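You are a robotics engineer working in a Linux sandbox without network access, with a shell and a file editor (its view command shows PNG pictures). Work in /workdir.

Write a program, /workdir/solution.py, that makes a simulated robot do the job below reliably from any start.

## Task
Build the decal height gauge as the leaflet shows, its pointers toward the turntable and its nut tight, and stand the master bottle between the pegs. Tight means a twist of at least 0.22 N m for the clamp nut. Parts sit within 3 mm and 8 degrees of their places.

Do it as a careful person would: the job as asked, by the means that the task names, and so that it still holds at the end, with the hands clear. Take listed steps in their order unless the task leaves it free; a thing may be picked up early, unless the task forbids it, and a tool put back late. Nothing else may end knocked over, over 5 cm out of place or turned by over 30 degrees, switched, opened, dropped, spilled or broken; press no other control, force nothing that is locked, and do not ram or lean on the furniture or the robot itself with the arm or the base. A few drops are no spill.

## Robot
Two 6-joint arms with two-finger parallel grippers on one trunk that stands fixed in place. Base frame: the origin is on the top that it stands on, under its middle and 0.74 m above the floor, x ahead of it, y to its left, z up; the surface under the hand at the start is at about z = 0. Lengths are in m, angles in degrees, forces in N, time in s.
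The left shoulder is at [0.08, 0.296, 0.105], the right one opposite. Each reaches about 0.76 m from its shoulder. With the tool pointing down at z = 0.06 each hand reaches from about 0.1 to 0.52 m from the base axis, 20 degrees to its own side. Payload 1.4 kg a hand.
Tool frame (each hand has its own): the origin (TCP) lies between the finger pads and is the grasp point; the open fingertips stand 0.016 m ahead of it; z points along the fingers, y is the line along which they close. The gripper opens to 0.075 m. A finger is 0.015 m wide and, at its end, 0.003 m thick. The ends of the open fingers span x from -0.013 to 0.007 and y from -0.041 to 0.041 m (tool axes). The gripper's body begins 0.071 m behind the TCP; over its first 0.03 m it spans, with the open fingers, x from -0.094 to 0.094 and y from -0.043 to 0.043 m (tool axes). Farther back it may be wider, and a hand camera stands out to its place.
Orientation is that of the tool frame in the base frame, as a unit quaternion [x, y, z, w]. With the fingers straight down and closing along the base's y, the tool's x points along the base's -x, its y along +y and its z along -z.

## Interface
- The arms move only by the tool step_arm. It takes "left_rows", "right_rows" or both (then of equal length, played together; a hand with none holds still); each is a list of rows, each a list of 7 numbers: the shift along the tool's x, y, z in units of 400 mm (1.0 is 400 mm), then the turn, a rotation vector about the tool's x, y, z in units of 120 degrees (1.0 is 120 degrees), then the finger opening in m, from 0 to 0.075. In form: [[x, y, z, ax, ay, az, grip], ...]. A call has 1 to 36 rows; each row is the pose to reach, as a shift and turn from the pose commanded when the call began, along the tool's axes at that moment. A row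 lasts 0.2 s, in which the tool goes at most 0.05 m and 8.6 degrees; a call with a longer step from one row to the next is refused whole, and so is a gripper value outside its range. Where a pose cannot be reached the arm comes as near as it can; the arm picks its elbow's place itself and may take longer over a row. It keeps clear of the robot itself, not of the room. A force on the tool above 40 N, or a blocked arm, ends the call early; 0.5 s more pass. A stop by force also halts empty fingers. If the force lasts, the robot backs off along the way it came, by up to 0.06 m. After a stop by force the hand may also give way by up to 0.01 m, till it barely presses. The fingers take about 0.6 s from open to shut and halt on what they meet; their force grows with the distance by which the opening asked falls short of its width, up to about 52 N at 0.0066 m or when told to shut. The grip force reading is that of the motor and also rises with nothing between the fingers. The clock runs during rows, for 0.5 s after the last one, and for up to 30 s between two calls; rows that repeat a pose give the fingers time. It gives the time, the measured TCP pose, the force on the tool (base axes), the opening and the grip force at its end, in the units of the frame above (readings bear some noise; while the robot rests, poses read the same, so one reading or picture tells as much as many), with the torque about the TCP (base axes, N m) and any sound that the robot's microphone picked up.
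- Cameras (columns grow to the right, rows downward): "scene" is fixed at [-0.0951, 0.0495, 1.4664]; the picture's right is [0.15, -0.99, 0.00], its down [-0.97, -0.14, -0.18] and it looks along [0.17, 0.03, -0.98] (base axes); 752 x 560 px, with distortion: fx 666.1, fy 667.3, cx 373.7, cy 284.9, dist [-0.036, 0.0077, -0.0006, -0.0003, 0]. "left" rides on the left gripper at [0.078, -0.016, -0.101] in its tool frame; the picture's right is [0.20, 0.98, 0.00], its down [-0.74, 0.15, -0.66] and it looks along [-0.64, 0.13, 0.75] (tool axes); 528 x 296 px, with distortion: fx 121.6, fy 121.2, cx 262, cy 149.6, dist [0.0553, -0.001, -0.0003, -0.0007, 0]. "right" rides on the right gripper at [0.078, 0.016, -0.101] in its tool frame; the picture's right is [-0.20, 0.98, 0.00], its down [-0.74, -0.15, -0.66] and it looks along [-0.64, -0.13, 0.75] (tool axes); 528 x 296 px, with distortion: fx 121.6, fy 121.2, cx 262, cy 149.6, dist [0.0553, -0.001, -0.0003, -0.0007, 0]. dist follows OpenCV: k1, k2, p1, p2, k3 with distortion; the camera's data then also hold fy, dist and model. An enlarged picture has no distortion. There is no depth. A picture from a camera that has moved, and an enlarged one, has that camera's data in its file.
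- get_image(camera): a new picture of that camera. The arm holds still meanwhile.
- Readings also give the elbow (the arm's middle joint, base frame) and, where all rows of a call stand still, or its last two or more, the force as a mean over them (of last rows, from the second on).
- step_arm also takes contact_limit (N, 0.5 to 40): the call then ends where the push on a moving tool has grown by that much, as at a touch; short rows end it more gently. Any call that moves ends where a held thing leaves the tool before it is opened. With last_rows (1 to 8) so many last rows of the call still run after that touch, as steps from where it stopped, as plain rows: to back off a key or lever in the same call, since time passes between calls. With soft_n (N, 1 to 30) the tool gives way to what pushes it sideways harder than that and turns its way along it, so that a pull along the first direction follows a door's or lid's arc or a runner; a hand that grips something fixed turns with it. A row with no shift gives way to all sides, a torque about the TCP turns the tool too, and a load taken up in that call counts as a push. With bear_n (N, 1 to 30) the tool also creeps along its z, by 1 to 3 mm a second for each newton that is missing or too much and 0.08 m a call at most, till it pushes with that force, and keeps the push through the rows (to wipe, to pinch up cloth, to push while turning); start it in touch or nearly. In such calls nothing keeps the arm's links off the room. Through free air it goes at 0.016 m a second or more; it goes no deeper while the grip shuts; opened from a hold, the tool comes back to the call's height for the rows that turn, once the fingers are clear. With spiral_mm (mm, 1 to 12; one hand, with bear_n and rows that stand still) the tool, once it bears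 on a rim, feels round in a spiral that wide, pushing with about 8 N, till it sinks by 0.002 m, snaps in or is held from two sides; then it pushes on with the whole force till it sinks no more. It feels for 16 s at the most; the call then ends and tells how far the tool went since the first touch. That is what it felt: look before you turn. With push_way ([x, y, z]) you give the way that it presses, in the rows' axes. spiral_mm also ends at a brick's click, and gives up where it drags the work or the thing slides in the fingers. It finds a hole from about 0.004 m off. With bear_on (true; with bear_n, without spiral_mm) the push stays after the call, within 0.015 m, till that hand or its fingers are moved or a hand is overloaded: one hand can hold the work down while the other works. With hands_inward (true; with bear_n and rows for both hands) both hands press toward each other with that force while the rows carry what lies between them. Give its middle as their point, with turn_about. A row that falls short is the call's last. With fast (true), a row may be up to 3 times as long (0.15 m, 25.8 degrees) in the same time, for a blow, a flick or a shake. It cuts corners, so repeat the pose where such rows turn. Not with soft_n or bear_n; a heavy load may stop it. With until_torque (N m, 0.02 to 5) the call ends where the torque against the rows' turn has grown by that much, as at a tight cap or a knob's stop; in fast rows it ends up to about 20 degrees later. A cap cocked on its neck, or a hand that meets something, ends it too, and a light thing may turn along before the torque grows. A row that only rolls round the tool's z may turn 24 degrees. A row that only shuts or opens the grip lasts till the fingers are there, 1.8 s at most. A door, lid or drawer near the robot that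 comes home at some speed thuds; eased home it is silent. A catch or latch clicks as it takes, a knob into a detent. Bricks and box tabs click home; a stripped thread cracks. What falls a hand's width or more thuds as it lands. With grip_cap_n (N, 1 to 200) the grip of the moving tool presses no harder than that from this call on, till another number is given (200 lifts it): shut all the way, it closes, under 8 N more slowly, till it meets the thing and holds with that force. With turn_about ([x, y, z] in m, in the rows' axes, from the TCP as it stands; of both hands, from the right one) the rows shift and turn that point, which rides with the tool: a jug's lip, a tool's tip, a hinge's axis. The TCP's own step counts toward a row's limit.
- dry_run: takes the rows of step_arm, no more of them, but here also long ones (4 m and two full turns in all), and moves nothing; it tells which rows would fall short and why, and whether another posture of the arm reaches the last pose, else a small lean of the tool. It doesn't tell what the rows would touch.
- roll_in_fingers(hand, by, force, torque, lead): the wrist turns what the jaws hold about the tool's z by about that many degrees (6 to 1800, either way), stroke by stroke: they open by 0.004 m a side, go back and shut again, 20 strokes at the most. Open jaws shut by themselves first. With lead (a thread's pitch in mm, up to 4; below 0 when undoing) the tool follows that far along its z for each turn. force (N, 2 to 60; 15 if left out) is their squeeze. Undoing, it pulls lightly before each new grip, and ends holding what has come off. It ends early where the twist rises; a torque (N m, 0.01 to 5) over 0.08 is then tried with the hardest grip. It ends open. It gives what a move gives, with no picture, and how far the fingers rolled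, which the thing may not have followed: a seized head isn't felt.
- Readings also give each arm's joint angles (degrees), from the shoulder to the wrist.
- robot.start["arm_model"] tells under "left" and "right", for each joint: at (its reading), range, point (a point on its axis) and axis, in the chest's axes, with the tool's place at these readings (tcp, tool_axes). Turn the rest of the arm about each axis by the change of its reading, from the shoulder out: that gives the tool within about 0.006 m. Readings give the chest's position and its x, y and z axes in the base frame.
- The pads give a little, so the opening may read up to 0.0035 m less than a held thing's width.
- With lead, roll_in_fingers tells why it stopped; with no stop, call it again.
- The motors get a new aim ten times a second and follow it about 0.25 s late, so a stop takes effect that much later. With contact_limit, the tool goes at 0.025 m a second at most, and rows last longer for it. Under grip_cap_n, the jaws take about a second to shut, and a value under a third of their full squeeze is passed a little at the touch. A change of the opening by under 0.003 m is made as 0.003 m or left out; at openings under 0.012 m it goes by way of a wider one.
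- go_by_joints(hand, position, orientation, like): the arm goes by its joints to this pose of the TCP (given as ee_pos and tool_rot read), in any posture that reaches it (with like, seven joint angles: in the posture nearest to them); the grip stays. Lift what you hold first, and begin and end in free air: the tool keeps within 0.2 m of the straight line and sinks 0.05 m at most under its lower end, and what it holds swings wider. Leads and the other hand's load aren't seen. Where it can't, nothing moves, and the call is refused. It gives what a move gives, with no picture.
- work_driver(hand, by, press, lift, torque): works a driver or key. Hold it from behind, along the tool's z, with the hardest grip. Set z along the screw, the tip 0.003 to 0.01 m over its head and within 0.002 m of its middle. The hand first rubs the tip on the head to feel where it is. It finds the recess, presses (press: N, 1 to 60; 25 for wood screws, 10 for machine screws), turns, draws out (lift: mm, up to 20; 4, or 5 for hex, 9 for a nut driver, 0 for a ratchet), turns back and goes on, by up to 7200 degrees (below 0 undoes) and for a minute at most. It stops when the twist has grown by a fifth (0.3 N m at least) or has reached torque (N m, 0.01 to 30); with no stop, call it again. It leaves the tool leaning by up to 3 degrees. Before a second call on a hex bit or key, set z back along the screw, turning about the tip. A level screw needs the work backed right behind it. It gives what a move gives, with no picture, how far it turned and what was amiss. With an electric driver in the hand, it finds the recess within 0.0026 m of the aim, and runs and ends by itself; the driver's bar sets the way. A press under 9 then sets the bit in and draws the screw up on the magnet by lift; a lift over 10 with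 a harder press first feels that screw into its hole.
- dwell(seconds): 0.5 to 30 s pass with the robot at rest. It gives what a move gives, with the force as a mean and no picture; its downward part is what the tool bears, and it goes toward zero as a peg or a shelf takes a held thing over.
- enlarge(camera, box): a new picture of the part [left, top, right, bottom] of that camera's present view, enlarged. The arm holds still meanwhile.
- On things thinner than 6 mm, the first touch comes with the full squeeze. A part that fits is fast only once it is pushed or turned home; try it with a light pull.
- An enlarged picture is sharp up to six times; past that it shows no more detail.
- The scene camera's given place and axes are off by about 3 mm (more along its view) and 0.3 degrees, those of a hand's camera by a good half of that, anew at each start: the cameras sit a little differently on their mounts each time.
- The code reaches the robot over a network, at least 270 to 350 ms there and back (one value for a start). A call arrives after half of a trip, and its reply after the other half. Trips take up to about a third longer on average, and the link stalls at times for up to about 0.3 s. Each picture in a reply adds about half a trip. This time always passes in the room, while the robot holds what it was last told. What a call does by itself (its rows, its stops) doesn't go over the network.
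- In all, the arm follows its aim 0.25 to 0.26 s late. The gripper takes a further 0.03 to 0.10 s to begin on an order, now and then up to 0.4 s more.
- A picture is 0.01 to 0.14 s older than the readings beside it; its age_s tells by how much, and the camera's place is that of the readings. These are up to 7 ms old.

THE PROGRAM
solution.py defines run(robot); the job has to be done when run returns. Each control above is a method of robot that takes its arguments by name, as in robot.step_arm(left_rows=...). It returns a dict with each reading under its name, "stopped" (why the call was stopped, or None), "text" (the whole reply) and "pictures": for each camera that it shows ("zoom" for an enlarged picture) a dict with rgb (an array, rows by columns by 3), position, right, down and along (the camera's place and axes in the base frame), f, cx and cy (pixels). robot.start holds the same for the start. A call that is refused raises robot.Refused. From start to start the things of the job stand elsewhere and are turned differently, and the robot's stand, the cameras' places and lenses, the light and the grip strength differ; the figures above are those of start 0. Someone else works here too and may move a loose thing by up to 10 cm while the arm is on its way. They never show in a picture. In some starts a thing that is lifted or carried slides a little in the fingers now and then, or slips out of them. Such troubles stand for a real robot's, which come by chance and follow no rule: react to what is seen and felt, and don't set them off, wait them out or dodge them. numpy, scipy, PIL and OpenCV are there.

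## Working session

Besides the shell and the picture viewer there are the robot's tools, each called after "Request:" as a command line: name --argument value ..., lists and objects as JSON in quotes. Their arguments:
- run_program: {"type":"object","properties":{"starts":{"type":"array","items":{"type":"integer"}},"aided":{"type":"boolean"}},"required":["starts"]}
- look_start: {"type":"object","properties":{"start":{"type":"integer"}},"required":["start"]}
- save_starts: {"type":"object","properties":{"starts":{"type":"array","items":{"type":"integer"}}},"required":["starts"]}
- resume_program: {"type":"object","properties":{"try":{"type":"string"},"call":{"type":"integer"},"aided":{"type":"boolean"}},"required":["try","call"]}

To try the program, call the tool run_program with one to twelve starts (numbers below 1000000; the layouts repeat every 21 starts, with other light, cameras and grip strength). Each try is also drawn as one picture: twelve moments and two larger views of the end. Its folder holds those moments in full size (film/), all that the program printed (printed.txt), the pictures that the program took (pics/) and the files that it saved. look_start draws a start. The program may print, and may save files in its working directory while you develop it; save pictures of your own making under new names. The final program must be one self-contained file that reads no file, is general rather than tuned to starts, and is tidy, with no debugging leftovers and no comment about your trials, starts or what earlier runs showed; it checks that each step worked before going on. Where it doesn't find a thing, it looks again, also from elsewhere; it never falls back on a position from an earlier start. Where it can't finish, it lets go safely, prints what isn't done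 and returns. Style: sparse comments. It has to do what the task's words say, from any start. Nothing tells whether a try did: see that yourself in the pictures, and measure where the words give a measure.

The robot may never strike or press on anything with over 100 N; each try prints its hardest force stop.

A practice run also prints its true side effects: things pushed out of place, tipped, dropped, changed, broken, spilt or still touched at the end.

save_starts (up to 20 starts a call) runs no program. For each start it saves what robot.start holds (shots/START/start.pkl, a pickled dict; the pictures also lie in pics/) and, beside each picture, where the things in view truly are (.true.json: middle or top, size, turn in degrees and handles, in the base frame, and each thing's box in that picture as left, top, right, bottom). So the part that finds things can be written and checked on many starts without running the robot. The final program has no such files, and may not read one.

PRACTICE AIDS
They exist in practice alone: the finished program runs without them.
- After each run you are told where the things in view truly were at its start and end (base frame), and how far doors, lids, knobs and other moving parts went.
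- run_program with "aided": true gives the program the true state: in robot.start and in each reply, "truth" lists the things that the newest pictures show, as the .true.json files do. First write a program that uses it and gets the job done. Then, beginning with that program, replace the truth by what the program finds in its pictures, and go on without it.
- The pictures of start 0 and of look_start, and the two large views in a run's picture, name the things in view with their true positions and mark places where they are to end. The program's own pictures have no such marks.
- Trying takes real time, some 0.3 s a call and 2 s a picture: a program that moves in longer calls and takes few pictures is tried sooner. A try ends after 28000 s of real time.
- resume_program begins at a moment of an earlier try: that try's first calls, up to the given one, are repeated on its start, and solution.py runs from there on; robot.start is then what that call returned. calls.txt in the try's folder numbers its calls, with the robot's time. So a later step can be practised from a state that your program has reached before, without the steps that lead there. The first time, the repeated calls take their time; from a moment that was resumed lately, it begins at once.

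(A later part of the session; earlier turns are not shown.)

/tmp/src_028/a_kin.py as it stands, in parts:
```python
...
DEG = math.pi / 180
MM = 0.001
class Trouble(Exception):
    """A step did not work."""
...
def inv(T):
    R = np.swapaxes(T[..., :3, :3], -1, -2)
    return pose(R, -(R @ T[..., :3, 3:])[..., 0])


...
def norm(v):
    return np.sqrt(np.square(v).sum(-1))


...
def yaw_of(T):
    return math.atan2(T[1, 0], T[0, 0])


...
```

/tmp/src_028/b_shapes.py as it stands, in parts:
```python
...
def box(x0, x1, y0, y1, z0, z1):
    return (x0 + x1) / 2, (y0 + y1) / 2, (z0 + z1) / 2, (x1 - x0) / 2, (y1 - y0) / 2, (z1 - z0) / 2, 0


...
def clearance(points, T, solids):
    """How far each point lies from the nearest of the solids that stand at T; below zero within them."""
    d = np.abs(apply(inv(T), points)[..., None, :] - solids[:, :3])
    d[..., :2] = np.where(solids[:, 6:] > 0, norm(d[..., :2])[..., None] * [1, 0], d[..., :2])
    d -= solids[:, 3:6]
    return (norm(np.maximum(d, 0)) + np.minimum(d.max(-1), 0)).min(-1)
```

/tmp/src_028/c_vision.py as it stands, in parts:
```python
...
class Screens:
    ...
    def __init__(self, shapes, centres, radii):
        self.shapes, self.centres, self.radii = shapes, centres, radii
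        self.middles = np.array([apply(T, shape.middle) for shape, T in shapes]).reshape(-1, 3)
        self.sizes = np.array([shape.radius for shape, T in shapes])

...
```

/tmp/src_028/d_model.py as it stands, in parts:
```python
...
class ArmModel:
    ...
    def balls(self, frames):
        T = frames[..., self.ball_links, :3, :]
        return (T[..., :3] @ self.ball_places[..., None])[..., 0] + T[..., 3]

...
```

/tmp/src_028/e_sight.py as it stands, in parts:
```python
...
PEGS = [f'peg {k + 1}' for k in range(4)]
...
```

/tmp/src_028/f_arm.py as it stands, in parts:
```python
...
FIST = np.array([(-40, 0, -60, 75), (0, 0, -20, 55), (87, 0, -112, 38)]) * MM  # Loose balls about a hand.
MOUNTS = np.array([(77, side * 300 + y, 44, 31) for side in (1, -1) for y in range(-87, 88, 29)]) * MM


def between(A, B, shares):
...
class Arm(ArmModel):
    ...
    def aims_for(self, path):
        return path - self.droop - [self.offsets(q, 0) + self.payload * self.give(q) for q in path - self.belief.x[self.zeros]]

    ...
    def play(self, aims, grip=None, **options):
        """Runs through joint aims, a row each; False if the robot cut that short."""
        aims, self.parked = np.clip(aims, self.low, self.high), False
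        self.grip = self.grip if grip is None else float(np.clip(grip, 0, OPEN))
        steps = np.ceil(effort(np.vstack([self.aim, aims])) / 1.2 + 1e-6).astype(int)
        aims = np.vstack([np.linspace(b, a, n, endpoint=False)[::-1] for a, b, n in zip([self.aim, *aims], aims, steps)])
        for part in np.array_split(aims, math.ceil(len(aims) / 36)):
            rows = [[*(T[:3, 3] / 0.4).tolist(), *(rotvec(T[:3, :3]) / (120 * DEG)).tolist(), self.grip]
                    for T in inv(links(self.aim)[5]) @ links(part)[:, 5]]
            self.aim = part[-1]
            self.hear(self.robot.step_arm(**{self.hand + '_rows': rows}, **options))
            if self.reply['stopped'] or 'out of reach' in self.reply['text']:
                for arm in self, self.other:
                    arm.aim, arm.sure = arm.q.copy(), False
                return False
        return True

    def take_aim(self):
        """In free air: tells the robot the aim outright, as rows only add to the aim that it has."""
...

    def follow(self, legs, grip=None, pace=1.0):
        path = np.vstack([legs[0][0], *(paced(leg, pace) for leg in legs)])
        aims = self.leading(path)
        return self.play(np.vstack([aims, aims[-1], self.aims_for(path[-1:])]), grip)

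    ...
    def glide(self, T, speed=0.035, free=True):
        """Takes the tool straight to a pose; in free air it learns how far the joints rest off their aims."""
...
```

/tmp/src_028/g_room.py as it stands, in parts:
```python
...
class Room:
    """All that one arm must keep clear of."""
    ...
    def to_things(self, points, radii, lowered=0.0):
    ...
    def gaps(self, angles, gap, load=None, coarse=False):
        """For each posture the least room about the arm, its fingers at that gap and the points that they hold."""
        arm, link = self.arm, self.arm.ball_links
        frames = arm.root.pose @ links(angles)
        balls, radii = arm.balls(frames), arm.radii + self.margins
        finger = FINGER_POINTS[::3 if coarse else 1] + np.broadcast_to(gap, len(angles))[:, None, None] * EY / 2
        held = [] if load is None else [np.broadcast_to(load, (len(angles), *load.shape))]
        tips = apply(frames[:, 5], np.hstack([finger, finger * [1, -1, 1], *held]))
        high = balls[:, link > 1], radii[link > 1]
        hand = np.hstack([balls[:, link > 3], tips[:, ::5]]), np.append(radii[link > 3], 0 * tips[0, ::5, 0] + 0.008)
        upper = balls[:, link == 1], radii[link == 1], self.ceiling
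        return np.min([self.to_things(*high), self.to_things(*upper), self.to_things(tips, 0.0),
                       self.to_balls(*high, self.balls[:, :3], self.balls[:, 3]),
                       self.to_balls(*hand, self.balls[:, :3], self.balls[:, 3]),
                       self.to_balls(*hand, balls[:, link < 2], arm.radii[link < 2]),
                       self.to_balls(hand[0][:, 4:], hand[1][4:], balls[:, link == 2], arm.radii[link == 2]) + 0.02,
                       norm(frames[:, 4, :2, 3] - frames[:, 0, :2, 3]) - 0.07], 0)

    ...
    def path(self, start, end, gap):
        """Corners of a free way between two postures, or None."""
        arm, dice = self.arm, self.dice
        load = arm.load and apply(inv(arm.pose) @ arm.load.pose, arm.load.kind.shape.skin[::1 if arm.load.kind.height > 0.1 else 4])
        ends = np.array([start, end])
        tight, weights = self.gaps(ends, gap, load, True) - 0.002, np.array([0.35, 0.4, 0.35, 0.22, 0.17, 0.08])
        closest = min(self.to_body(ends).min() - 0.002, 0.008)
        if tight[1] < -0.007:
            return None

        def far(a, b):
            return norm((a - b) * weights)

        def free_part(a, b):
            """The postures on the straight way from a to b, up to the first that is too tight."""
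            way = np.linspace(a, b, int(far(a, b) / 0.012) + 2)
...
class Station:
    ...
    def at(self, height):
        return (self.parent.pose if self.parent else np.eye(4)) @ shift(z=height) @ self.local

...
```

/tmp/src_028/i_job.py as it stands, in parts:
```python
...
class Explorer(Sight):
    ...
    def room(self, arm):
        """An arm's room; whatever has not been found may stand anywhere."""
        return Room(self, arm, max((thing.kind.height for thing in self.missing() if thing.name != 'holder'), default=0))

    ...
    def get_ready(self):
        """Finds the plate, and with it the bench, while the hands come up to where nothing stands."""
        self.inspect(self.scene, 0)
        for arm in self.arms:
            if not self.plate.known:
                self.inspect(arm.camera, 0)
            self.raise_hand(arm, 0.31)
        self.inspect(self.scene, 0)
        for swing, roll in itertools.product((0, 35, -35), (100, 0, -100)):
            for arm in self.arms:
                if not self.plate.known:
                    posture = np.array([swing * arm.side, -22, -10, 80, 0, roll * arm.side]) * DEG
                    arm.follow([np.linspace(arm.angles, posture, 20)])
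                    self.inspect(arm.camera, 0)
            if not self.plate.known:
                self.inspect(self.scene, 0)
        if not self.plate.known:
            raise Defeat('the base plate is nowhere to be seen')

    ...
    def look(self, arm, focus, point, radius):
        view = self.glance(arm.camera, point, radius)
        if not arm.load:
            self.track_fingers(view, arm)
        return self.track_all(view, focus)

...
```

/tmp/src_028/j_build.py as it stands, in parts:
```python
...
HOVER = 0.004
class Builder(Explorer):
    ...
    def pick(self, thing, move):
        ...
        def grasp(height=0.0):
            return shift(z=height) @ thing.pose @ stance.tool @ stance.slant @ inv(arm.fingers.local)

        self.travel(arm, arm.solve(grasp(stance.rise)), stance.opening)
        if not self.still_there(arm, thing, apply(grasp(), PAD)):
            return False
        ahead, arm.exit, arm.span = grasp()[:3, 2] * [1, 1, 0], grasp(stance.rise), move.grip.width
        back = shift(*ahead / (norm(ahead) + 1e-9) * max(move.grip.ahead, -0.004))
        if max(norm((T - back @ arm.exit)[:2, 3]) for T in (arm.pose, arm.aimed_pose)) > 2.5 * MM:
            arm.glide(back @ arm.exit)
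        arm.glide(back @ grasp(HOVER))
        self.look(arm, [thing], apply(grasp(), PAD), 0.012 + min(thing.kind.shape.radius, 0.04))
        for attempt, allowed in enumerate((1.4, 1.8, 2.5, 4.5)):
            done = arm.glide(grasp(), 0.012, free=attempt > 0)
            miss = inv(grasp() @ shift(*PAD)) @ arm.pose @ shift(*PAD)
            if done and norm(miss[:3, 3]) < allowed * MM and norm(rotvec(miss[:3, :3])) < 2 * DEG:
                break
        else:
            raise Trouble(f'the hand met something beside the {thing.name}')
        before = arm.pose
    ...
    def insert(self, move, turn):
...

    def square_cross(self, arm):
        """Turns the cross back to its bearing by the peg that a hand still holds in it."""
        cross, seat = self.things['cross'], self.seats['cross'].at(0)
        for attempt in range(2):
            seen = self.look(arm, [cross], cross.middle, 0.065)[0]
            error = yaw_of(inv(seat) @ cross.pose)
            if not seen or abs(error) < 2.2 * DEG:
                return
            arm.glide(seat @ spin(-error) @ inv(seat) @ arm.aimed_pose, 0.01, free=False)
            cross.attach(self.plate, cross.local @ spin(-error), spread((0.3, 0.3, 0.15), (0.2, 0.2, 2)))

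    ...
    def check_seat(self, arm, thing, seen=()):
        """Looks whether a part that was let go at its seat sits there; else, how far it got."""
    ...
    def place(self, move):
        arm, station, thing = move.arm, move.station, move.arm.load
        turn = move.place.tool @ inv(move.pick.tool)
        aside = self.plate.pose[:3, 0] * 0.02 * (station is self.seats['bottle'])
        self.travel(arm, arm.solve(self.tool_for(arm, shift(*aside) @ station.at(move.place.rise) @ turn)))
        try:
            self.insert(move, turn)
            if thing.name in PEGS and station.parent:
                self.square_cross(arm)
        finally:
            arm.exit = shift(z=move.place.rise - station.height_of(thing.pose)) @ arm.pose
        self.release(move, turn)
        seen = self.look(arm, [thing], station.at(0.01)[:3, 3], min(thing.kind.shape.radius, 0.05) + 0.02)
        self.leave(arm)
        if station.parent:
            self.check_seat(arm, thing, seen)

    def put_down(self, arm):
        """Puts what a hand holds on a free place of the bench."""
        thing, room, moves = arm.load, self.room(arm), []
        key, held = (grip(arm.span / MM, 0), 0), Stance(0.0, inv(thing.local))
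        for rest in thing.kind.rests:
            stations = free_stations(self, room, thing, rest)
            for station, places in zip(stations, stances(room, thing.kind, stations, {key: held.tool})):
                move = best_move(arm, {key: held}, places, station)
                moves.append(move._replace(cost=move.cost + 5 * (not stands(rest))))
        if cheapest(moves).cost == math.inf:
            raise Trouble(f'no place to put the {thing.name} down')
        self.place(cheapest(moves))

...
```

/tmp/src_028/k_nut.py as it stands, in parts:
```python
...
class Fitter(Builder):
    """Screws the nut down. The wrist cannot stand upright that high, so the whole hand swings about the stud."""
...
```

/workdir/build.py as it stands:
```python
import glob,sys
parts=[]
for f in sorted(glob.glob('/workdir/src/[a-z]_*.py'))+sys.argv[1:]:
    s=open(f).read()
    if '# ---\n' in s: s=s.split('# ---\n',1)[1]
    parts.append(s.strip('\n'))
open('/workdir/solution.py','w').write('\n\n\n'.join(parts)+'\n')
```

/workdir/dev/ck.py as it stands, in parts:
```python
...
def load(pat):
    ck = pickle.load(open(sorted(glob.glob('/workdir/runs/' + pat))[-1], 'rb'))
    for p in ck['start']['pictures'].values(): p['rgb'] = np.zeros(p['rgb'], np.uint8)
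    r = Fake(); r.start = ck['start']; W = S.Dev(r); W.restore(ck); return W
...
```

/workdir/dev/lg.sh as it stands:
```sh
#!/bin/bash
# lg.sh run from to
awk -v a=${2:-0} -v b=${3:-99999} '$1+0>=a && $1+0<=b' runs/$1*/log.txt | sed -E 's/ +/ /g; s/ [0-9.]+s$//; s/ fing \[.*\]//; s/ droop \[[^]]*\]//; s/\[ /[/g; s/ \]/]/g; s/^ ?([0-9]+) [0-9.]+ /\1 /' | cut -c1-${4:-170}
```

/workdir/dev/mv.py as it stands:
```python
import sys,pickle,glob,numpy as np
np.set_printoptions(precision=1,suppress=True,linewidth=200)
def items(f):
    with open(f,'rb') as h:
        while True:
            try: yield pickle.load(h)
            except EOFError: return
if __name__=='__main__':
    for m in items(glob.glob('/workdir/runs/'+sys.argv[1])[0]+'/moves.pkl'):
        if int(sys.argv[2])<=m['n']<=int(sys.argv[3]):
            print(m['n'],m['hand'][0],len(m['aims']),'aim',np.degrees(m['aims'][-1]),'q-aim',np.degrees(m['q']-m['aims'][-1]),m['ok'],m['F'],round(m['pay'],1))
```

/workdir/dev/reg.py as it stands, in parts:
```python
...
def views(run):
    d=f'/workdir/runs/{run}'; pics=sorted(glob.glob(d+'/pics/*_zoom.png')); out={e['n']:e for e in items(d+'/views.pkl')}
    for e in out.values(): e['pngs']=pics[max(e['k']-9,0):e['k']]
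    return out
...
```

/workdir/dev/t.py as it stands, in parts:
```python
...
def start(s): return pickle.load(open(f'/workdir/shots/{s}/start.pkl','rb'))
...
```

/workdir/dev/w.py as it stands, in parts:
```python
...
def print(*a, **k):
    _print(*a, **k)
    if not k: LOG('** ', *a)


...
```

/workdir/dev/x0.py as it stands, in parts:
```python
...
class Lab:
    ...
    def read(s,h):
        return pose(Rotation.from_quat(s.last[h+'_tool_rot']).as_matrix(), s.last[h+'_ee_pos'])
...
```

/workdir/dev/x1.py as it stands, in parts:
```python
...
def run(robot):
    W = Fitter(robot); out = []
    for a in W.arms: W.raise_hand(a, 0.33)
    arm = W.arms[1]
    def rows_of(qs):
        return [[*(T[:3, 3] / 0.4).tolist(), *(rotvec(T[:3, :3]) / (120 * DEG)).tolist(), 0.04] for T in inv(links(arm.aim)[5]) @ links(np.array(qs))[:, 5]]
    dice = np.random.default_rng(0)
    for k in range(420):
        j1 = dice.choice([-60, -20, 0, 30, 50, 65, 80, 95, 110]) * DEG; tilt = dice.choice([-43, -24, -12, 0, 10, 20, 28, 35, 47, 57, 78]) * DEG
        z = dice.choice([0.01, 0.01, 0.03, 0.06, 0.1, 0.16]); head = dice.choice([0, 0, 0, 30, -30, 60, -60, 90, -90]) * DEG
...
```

```bash
cd /workdir/dev; cat > yaw.py <<'E'
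import sys,glob,numpy as np
from mv import items
for d in sorted(glob.glob('/workdir/runs/'+sys.argv[1])):
    last=None;out=[]
    for e in items(d+'/views.pkl'):
        P=e['poses'].get('plate')
        for t in e['truth'] or ():
            if 'cross' in t['name'] and abs(t['centre'][2]-0.03)<0.002:
                py=round(np.degrees(np.arctan2(P[1,0],P[0,0]))/45)*45
                y=round((t['yaw']-py+45)%90-45)
                if y!=last: out.append(f"{e['n']}:{y}")
                last=y
    print(d.split('/')[-1],*out)
E
python yaw.py '028*'; cd ..; dev/lg.sh 028_start118 205 232 200
```

```text
028_start106 178:0 198:-1
028_start108 163:0
028_start109 173:0 197:-1 251:0 273:-2
028_start111 233:0 261:-3 263:-2 318:-1 740:0
028_start112 142:0 164:-2 187:0 234:1
028_start114 136:0 156:1 178:0 226:-1
028_start116 146:0 191:2 214:3 216:-1 239:0
028_start117 141:0 162:1 231:2
028_start118 131:0 174:-1 197:0 223:-5
028_start123
028_start126 129:0 149:1 172:2 240:1
205 travel left [35.7 24.8 -3.2 56.5 -3.9 0.4]
206 see left z1.9 peg 4 0.85/0.9 e=[-0.6 1. 0.2]t0
207 see left z5.6 peg 4 0.85/0.9 e=[-0.6 1. 0.2]t0
208 glide err [0.9 -0.6 -0.1] 0.2 pay 0.0 F [-1.1, -1.3, -0.5]
209 see left z6.0 peg 4 0.85/0.9 e=[-0.6 1. 0.2]t0
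210 glide err [0.3 -0.7 -0.9] 0.2 pay 0.0 F [2.0, 0.6, 0.1]
211 held gap 12.5 off [-0.3 -0. -0.9] [0. -0.1 -0.]
212 glide err [0.6 -0.9 1.3] 0.2 pay 0.2 F [0.6, 0.5, 0.1]
213 travel left [3. -1.5 24.1 56.4 -4.3 -1.9]
214 see left z1.8 plate 0.79/0.5; cross 0.69/0.8 e=[-1.3 1. -0.1]y-0.1t0; peg 4 0.48/0.7 e=[-0.3 0.7 5.7]t1
215 glide err [-0.3 1.4 1.1] 0.3 pay 0.2 F [-0.9, -0.3, -0.7]
216 see left z6.0 plate 0.79/0.1; cross 0.50/0.2 e=[-1.3 1. -0.2]y-0.1t0; peg 4 0.77/0.7 e=[-2. 0.4 3.5]t3
217 glide err [0.4 0. -0.] 0.2 pay 0.2 F [-0.1, -0.7, -0.7]
218 see left z6.0 plate 0.74/0.1; cross 0.59/0.2 e=[-1.3 1. -0.2]y-0.1t0; peg 4 0.76/0.7 e=[-3.6 0.6 3.9]t4
219 sink to 5.0: from [0. 0.2 15.2] [0.2 0. 0.1] got [-1.6 -0.5 4.4] [-0.2 0.2 0.1] True F [0.0, -1.4, 0.3]
220 sink to -1.0: from [-1.6 -0.5 4.4] [-0.2 0.2 0.1] got [-0.6 -0.7 1.8] [0. -0.1 0.1] True F [-1.6, -0.8, -0.1]
221 see left z2.2 plate 0.88/0.4; cross 0.52/0.7 e=[-1.5 1.2 3.1]y0.3t4
223 see left z5.1 plate 0.79/0.1; peg 4 0.81/0.7 e=[-2.8 2. 0.8]t3
225 see left z5.7 plate 0.75/0.1; peg 4 0.85/0.9 e=[-1.7 0.9 -0.1]t0
225 == column
226 see scene z2.4 plate 0.76/0.6; peg 2 0.30/1.0; peg 3 0.13/1.0
227 see scene z2.5 plate 0.79/0.6; peg 2 0.34/1.0; peg 3 0.10/1.0
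227 planned in
227 pick column left grip 0 tilt 35 slant 0 cost 1.3 short 0 
228 travel left [-51.3 -26.1 11.7 70.6 -18.7 18.5]
229 see left z1.8 plate 0.90/0.1; column 0.88/0.8 e=[-2.3 1.1 0.2]y0.4t0
230 see left z3.0 column 0.79/0.5 e=[-2.2 1.2 0.3]y0.7t0
231 glide err [-1.2 0.3 -0.9] 0.2 pay 0.0 F [0.0, 0.7, -0.4]
232 glide err [-1.3 -0.2 -0.2] 0.2 pay 0.0 F [0.3, 0.1, 0.5]
```

```bash
cd /workdir; cat > /tmp/e2.py <<'E'
import sys; sys.path.insert(0,'/tmp'); from ed import ed
ed('c_vision.py', """        self.shapes, self.centres, self.radii = shapes, centres, radii
""", """        apart = norm(centres) > radii + 0.02  # A camera looks out of what it is mounted on.
        self.shapes, self.centres, self.radii = shapes, centres[apart], radii[apart]
""")
ed('f_arm.py', """for y in range(-87, 88, 29)]) * MM
""", """for y in range(-87, 88, 29)]) * MM
FEET = np.array([box(-10, 95, y - 88, y + 88, 0, 57) for y in (300, -300)]) * ([MM] * 6 + [1])
""", """        aims, self.parked = np.clip(aims, self.low, self.high), False
""", """        if norm(np.clip(self.aim, self.low, self.high) - self.aim) > DEG:
            self.take_aim()
        aims, self.parked = np.clip(aims, self.low, self.high), False
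""", """    def follow(self, legs, grip=None, pace=1.0):""", """    def follow(self, legs, grip=None, pace=1.0, **options):""",
"""self.aims_for(path[-1:])]), grip)""", """self.aims_for(path[-1:])]), grip, **options)""")
ed('g_room.py', """        return np.min([self.to_things(*high), self.to_things(*upper), self.to_things(tips, 0.0),
""", """        return np.min([self.to_things(*high), self.to_things(*upper), self.to_things(tips, 0.0),
                       (clearance(balls[:, link == 5], np.eye(4), FEET) - arm.radii[link == 5]).min(1),
""", """        if tight[1] < -0.007:""", """        if tight[1] < -0.007 - self.ceiling:""")
ed('i_job.py', """arm.follow([np.linspace(arm.angles, posture, 20)])""", """arm.follow([np.linspace(arm.angles, posture, 20)], contact_limit=12 if swing else 40)""")
ed('j_build.py', """        arm.glide(back @ grasp(HOVER))
        self.look(""", """        if not arm.glide(back @ grasp(HOVER)) or norm((arm.pose - arm.aimed_pose)[:3, 3]) > 0.012:
            raise Trouble(f'the hand met something over the {thing.name}')
        self.look(""",
"""    def square_cross(self, arm):
        \"\"\"Turns the cross back to its bearing by the peg that a hand still holds in it.\"\"\"
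        cross, seat = self.things['cross'], self.seats['cross'].at(0)
        for attempt in range(2):
            seen = self.look(arm, [cross], cross.middle, 0.065)[0]
            error = yaw_of(inv(seat) @ cross.pose)
            if not seen or abs(error) < 2.2 * DEG:
                return
""", """    def cross_error(self, arm):
        cross = self.things['cross']
        seen = self.look(arm, [cross], cross.middle, 0.065)[0]
        return yaw_of(inv(self.seats['cross'].at(0)) @ cross.pose) if seen else 0.0

    def square_cross(self, arm):
        \"\"\"Turns the cross back to its bearing by the peg that a hand still holds in it.\"\"\"
        cross = self.things['cross']
        for attempt in range(2):
            error, seat = self.cross_error(arm), self.seats['cross'].at(0)
            if abs(error) < 2.2 * DEG:
                return
""", """            self.check_seat(arm, thing, seen)

    def put_down""", """            self.check_seat(arm, thing, seen)
        if thing.placed and thing.name == PEGS[-1] and abs(self.cross_error(arm)) > 4.5 * DEG:
            thing.placed = False
            raise Trouble('the cross has turned')

    def put_down""",
"""thing, room, moves = arm.load, self.room(arm), []""", """thing, room, moves = arm.load, Room(self, arm), []""")
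E
python /tmp/e2.py; python build.py; cd dev; OMP_NUM_THREADS=1 timeout 300 python plan.py 0 7 18 10 12 | cut -c1-330
cat > /tmp/test_lim.py <<'E'
def run(robot):
    W = Fitter(robot); a = W.arms[0]; print(a.q / DEG)
    ok = a.follow([np.linspace(a.angles, np.array([0, -22, -10, 70, 0, 0]) * DEG, 20)], contact_limit=12); print(ok, a.reply['text'][:300], a.q / DEG, a.sure)
    t = a.reply['time_s']
    ok = a.follow([np.linspace(a.angles, np.array([35, -22, -10, 80, 0, 100]) * DEG, 20)], contact_limit=12); print(ok, a.reply['text'][:300], a.q / DEG, a.reply['time_s'] - t)
    ok = a.follow([np.linspace(a.angles, np.array([-35, -22, -10, 80, 0, 100]) * DEG, 20)], contact_limit=12); print(ok, a.reply['text'][:300], a.q / DEG, a.reply['time_s'] - t)
    ok = a.follow([np.linspace(a.angles, np.array([-35, -22, -10, 80, 0, -100]) * DEG, 20)], contact_limit=12); print(ok, a.reply['text'][:300], a.q / DEG, a.reply['time_s'] - t)
E
cd ..; python - <<'E'
s=open('/tmp/test_lim.py').read()
s=s.replace("    W = Fitter(robot);","    import pickle, glob\n    st = pickle.load(open(glob.glob('/workdir/runs/028_start123/ck_0426*')[0], 'rb'))['start']\n    for p in st['pictures'].values(): p['rgb'] = np.zeros(p['rgb'], np.uint8)\n    robot.start['pictures'] = st['pictures']\n    W = Fitter(robot);")
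open('/tmp/test_lim.py','w').write(s)
E
python build.py /tmp/test_lim.py; sed -n 126,131p runs/028_start123/calls.txt | cut -c1-120
```

```text
0 bus:l10 bea:l10 cro:l10 peg:l10 peg:l10 peg:l10 peg:l20 col:l42 ys:r47s83 yp:r47s67 gs:l35s65 gp:r47s27 os:l47 op:r47 ps:l35 pp:r47 was:l28 nut:l35 bot 7s
7 bus:r47 bea:r10 cro:r10 peg:l20 peg:l28 peg:r28 peg:l35 col:r35 ys:r35c6s98 yp:r0c10:r35Ac7s71 gs:r35s65 gp:r35Ac6s31 os:r35s13 op:r0c7:r35A ps:r35 pp:r35A was nut bot:r47 8s
18 bus:r51 bea:r10 cro:l10 peg:r28 peg:r20 peg:l10 peg:l0 col:r35 ys:r35s98 yp:r35Ac7s71 gs:r35s65 gp:r10c6:l47s27 os:r47 op:r0:l47 ps:l45 pp:r10c6:l47 was:r35 nut bot:r35 19s
10 bus:l47 bea:[bottle]l54:l47 cro:l35 peg:l61S33c8(6s) peg:l47 peg:l42 peg:l35 col:l9:r3 ys:r47s83 yp:l35Ac7s71 gs:l35s65 gp:l35As31 os:r51 op:l28A ps:r47 pp:l28A was:l28 nut:l35 bot:l51 18s
12 bus:r10 bea:r10 cro:r10 peg:l20 peg:l28 peg:r35 peg:l28 col:l66 ys:r28s103 yp:r0c10:r35Ac7s71 gs:r35s65 gp:r35Ac6s31 os:r35s13 op:r0c7:r35A ps:r28 pp:r10c7:r35A was:r35 nut:r35 bot:r35 10s
126 99.8 s enlarge
127 100.4 s enlarge
128 107.2 s step_arm
129 107.6 s enlarge
130 108.1 s enlarge
131 108.7 s enlarge
```

Request:
resume_program --try "028_start123" --call 128

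```text
start 123: the program ran to its end; ended at 138 s after 5 calls; force stops 1, the hardest at 47 N; side effects: none; picture: runs/032_start123/film.png
truly, at the start (base frame, m): bronze bush middle [0.034, -0.076, 0.011], turned 30.0 degrees; thrust bearing middle [0.208, 0.092, 0.006], turned 36.0 degrees; centring peg middle [-0.016, 0.2, 0.017], turned -45.0 degrees; centring peg middle [0.016, 0.168, 0.017], turned -45.0 degrees; centring peg middle [0.048, 0.136, 0.017], turned -45.0 degrees; centring peg middle [0.08, 0.104, 0.017], turned -45.0 degrees; square column middle [0.429, -0.116, 0.103], turned 111.0 degrees; yellow spacer middle [0.225, -0.338, 0.008], turned -159.0 degrees; yellow pointer middle [0.349, -0.304, 0.006], turned -116.0 degrees; green spacer middle [0.55, -0.246, 0.014], turned -19.0 degrees; green pointer middle [0.506, -0.345, 0.006], turned 158.0 degrees; orange spacer middle [0.363, -0.481, 0.023], turned -118.0 degrees; orange pointer middle [0.315, -0.229, 0.006], turned -142.0 degrees; purple spacer middle [0.182, -0.312, 0.01], turned -65.0 degrees; purple pointer middle [0.408, -0.334, 0.006], turned 43.0 degrees; thick washer middle [0.135, -0.433, 0.005], turned 85.0 degrees
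truly, at the end (base frame, m): bronze bush middle [0.034, -0.076, 0.011], turned 30.0 degrees; thrust bearing middle [0.208, 0.092, 0.006], turned 36.0 degrees; centring peg middle [-0.016, 0.2, 0.017], turned -45.0 degrees; centring peg middle [0.016, 0.168, 0.017], turned -45.0 degrees; centring peg middle [0.048, 0.136, 0.017], turned -45.0 degrees; centring peg middle [0.08, 0.104, 0.017], turned -45.0 degrees; square column middle [0.429, -0.116, 0.103], turned 111.0 degrees; yellow spacer middle [0.225, -0.338, 0.008], turned -159.0 degrees; yellow pointer middle [0.349, -0.304, 0.006], turned -116.0 degrees; green spacer middle [0.55, -0.246, 0.014], turned -19.0 degrees; green pointer middle [0.506, -0.345, 0.006], turned 158.0 degrees; orange spacer middle [0.363, -0.481, 0.023], turned -118.0 degrees; orange pointer middle [0.315, -0.229, 0.006], turned -142.0 degrees; purple spacer middle [0.182, -0.312, 0.01], turned -65.0 degrees; purple pointer middle [0.408, -0.334, 0.006], turned 43.0 degrees; thick washer middle [0.135, -0.433, 0.005], turned 85.0 degrees
[ 33.37567954 -26.95451815  -5.92935487  90.37302551  -6.2018684
  86.84003035]
True time_s: 116.7
left_ee_pos: [0.3178, 0.3009, 0.3478]
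left_tool_rot: [0.003, 0.901, 0.002, 0.434]
left_force: [-1.0, 1.9, -1.1]
left_ft_torque: [0.02, 0.02, -0.04]
left_finger_gap: 0.0749
left_gripper_force: 0.0
left_joint angles: [-0.1, -21.8, 0.0, 79.6, 70.7, 90.0, -0.4]
left_elbow: [-0.0179, 0.3, 0 [ 1.04281522e-01 -2.18077394e+01 -1.04576464e+01  7.07317069e+01
  1.27895215e-02  4.34838174e-01] True
False time_s: 121.9
left_ee_pos: [0.2945, 0.3554, 0.3387]
left_tool_rot: [0.251, 0.885, 0.107, 0.378]
left_force: [-0.2, 1.3, -1.1]
left_ft_torque: [-0.01, 0.02, -0.06]
left_finger_gap: 0.0749
left_gripper_force: 0.0
left_joint angles: [-13.0, -22.6, 0.0, 79.5, 77.6, 80.7, -40.9]
left_elbow: [-0.019, 0.28 [ 12.96837792 -22.54937706 -10.51069052  77.61323064  -9.33582907
  40.82274228] 5.200000000000003
True time_s: 130.3
left_ee_pos: [0.3061, 0.1866, 0.3615]
left_tool_rot: [0.854, 0.367, 0.202, 0.307]
left_force: [-0.3, 0.6, -1.6]
left_ft_torque: [-0.03, -0.04, 0.01]
left_finger_gap: 0.0749
left_gripper_force: 0.0
left_joint angles: [34.3, -21.7, 0.0, 79.6, 79.0, 90.5, -99.4]
left_elbow: [-0.004, 0.343 [-34.29709255 -21.70681194 -10.44898113  78.98586898   0.5471539
  99.41723162] 13.600000000000009
True time_s: 138.2
left_ee_pos: [0.2578, 0.1147, 0.3603]
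left_tool_rot: [-0.502, 0.783, -0.336, 0.149]
left_force: [1.4, -1.3, 1.3]
left_ft_torque: [0.02, -0.04, 0.0]
left_finger_gap: 0.0749
left_gripper_force: 0.1
left_joint angles: [34.3, -21.8, 0.0, 79.7, 78.9, 90.7, 99.4]
left_elbow: [-0.004, 0.3438, [-34.32980551 -21.74336757 -10.31085482  78.92154963   0.6664327
 -99.40367107] 21.499999999999986
```

```bash
cd /workdir; sed -i 's/contact_limit=12 if swing else 40/contact_limit=12/' src/i_job.py; python build.py dev/w.py; rm -rf /tmp/src_033; cp -r src /tmp/src_033; df -h /workdir | tail -1; du -sh runs
```

```text
/dev/vda        252G  6.2G   75G   8% /
4.3G	runs
```

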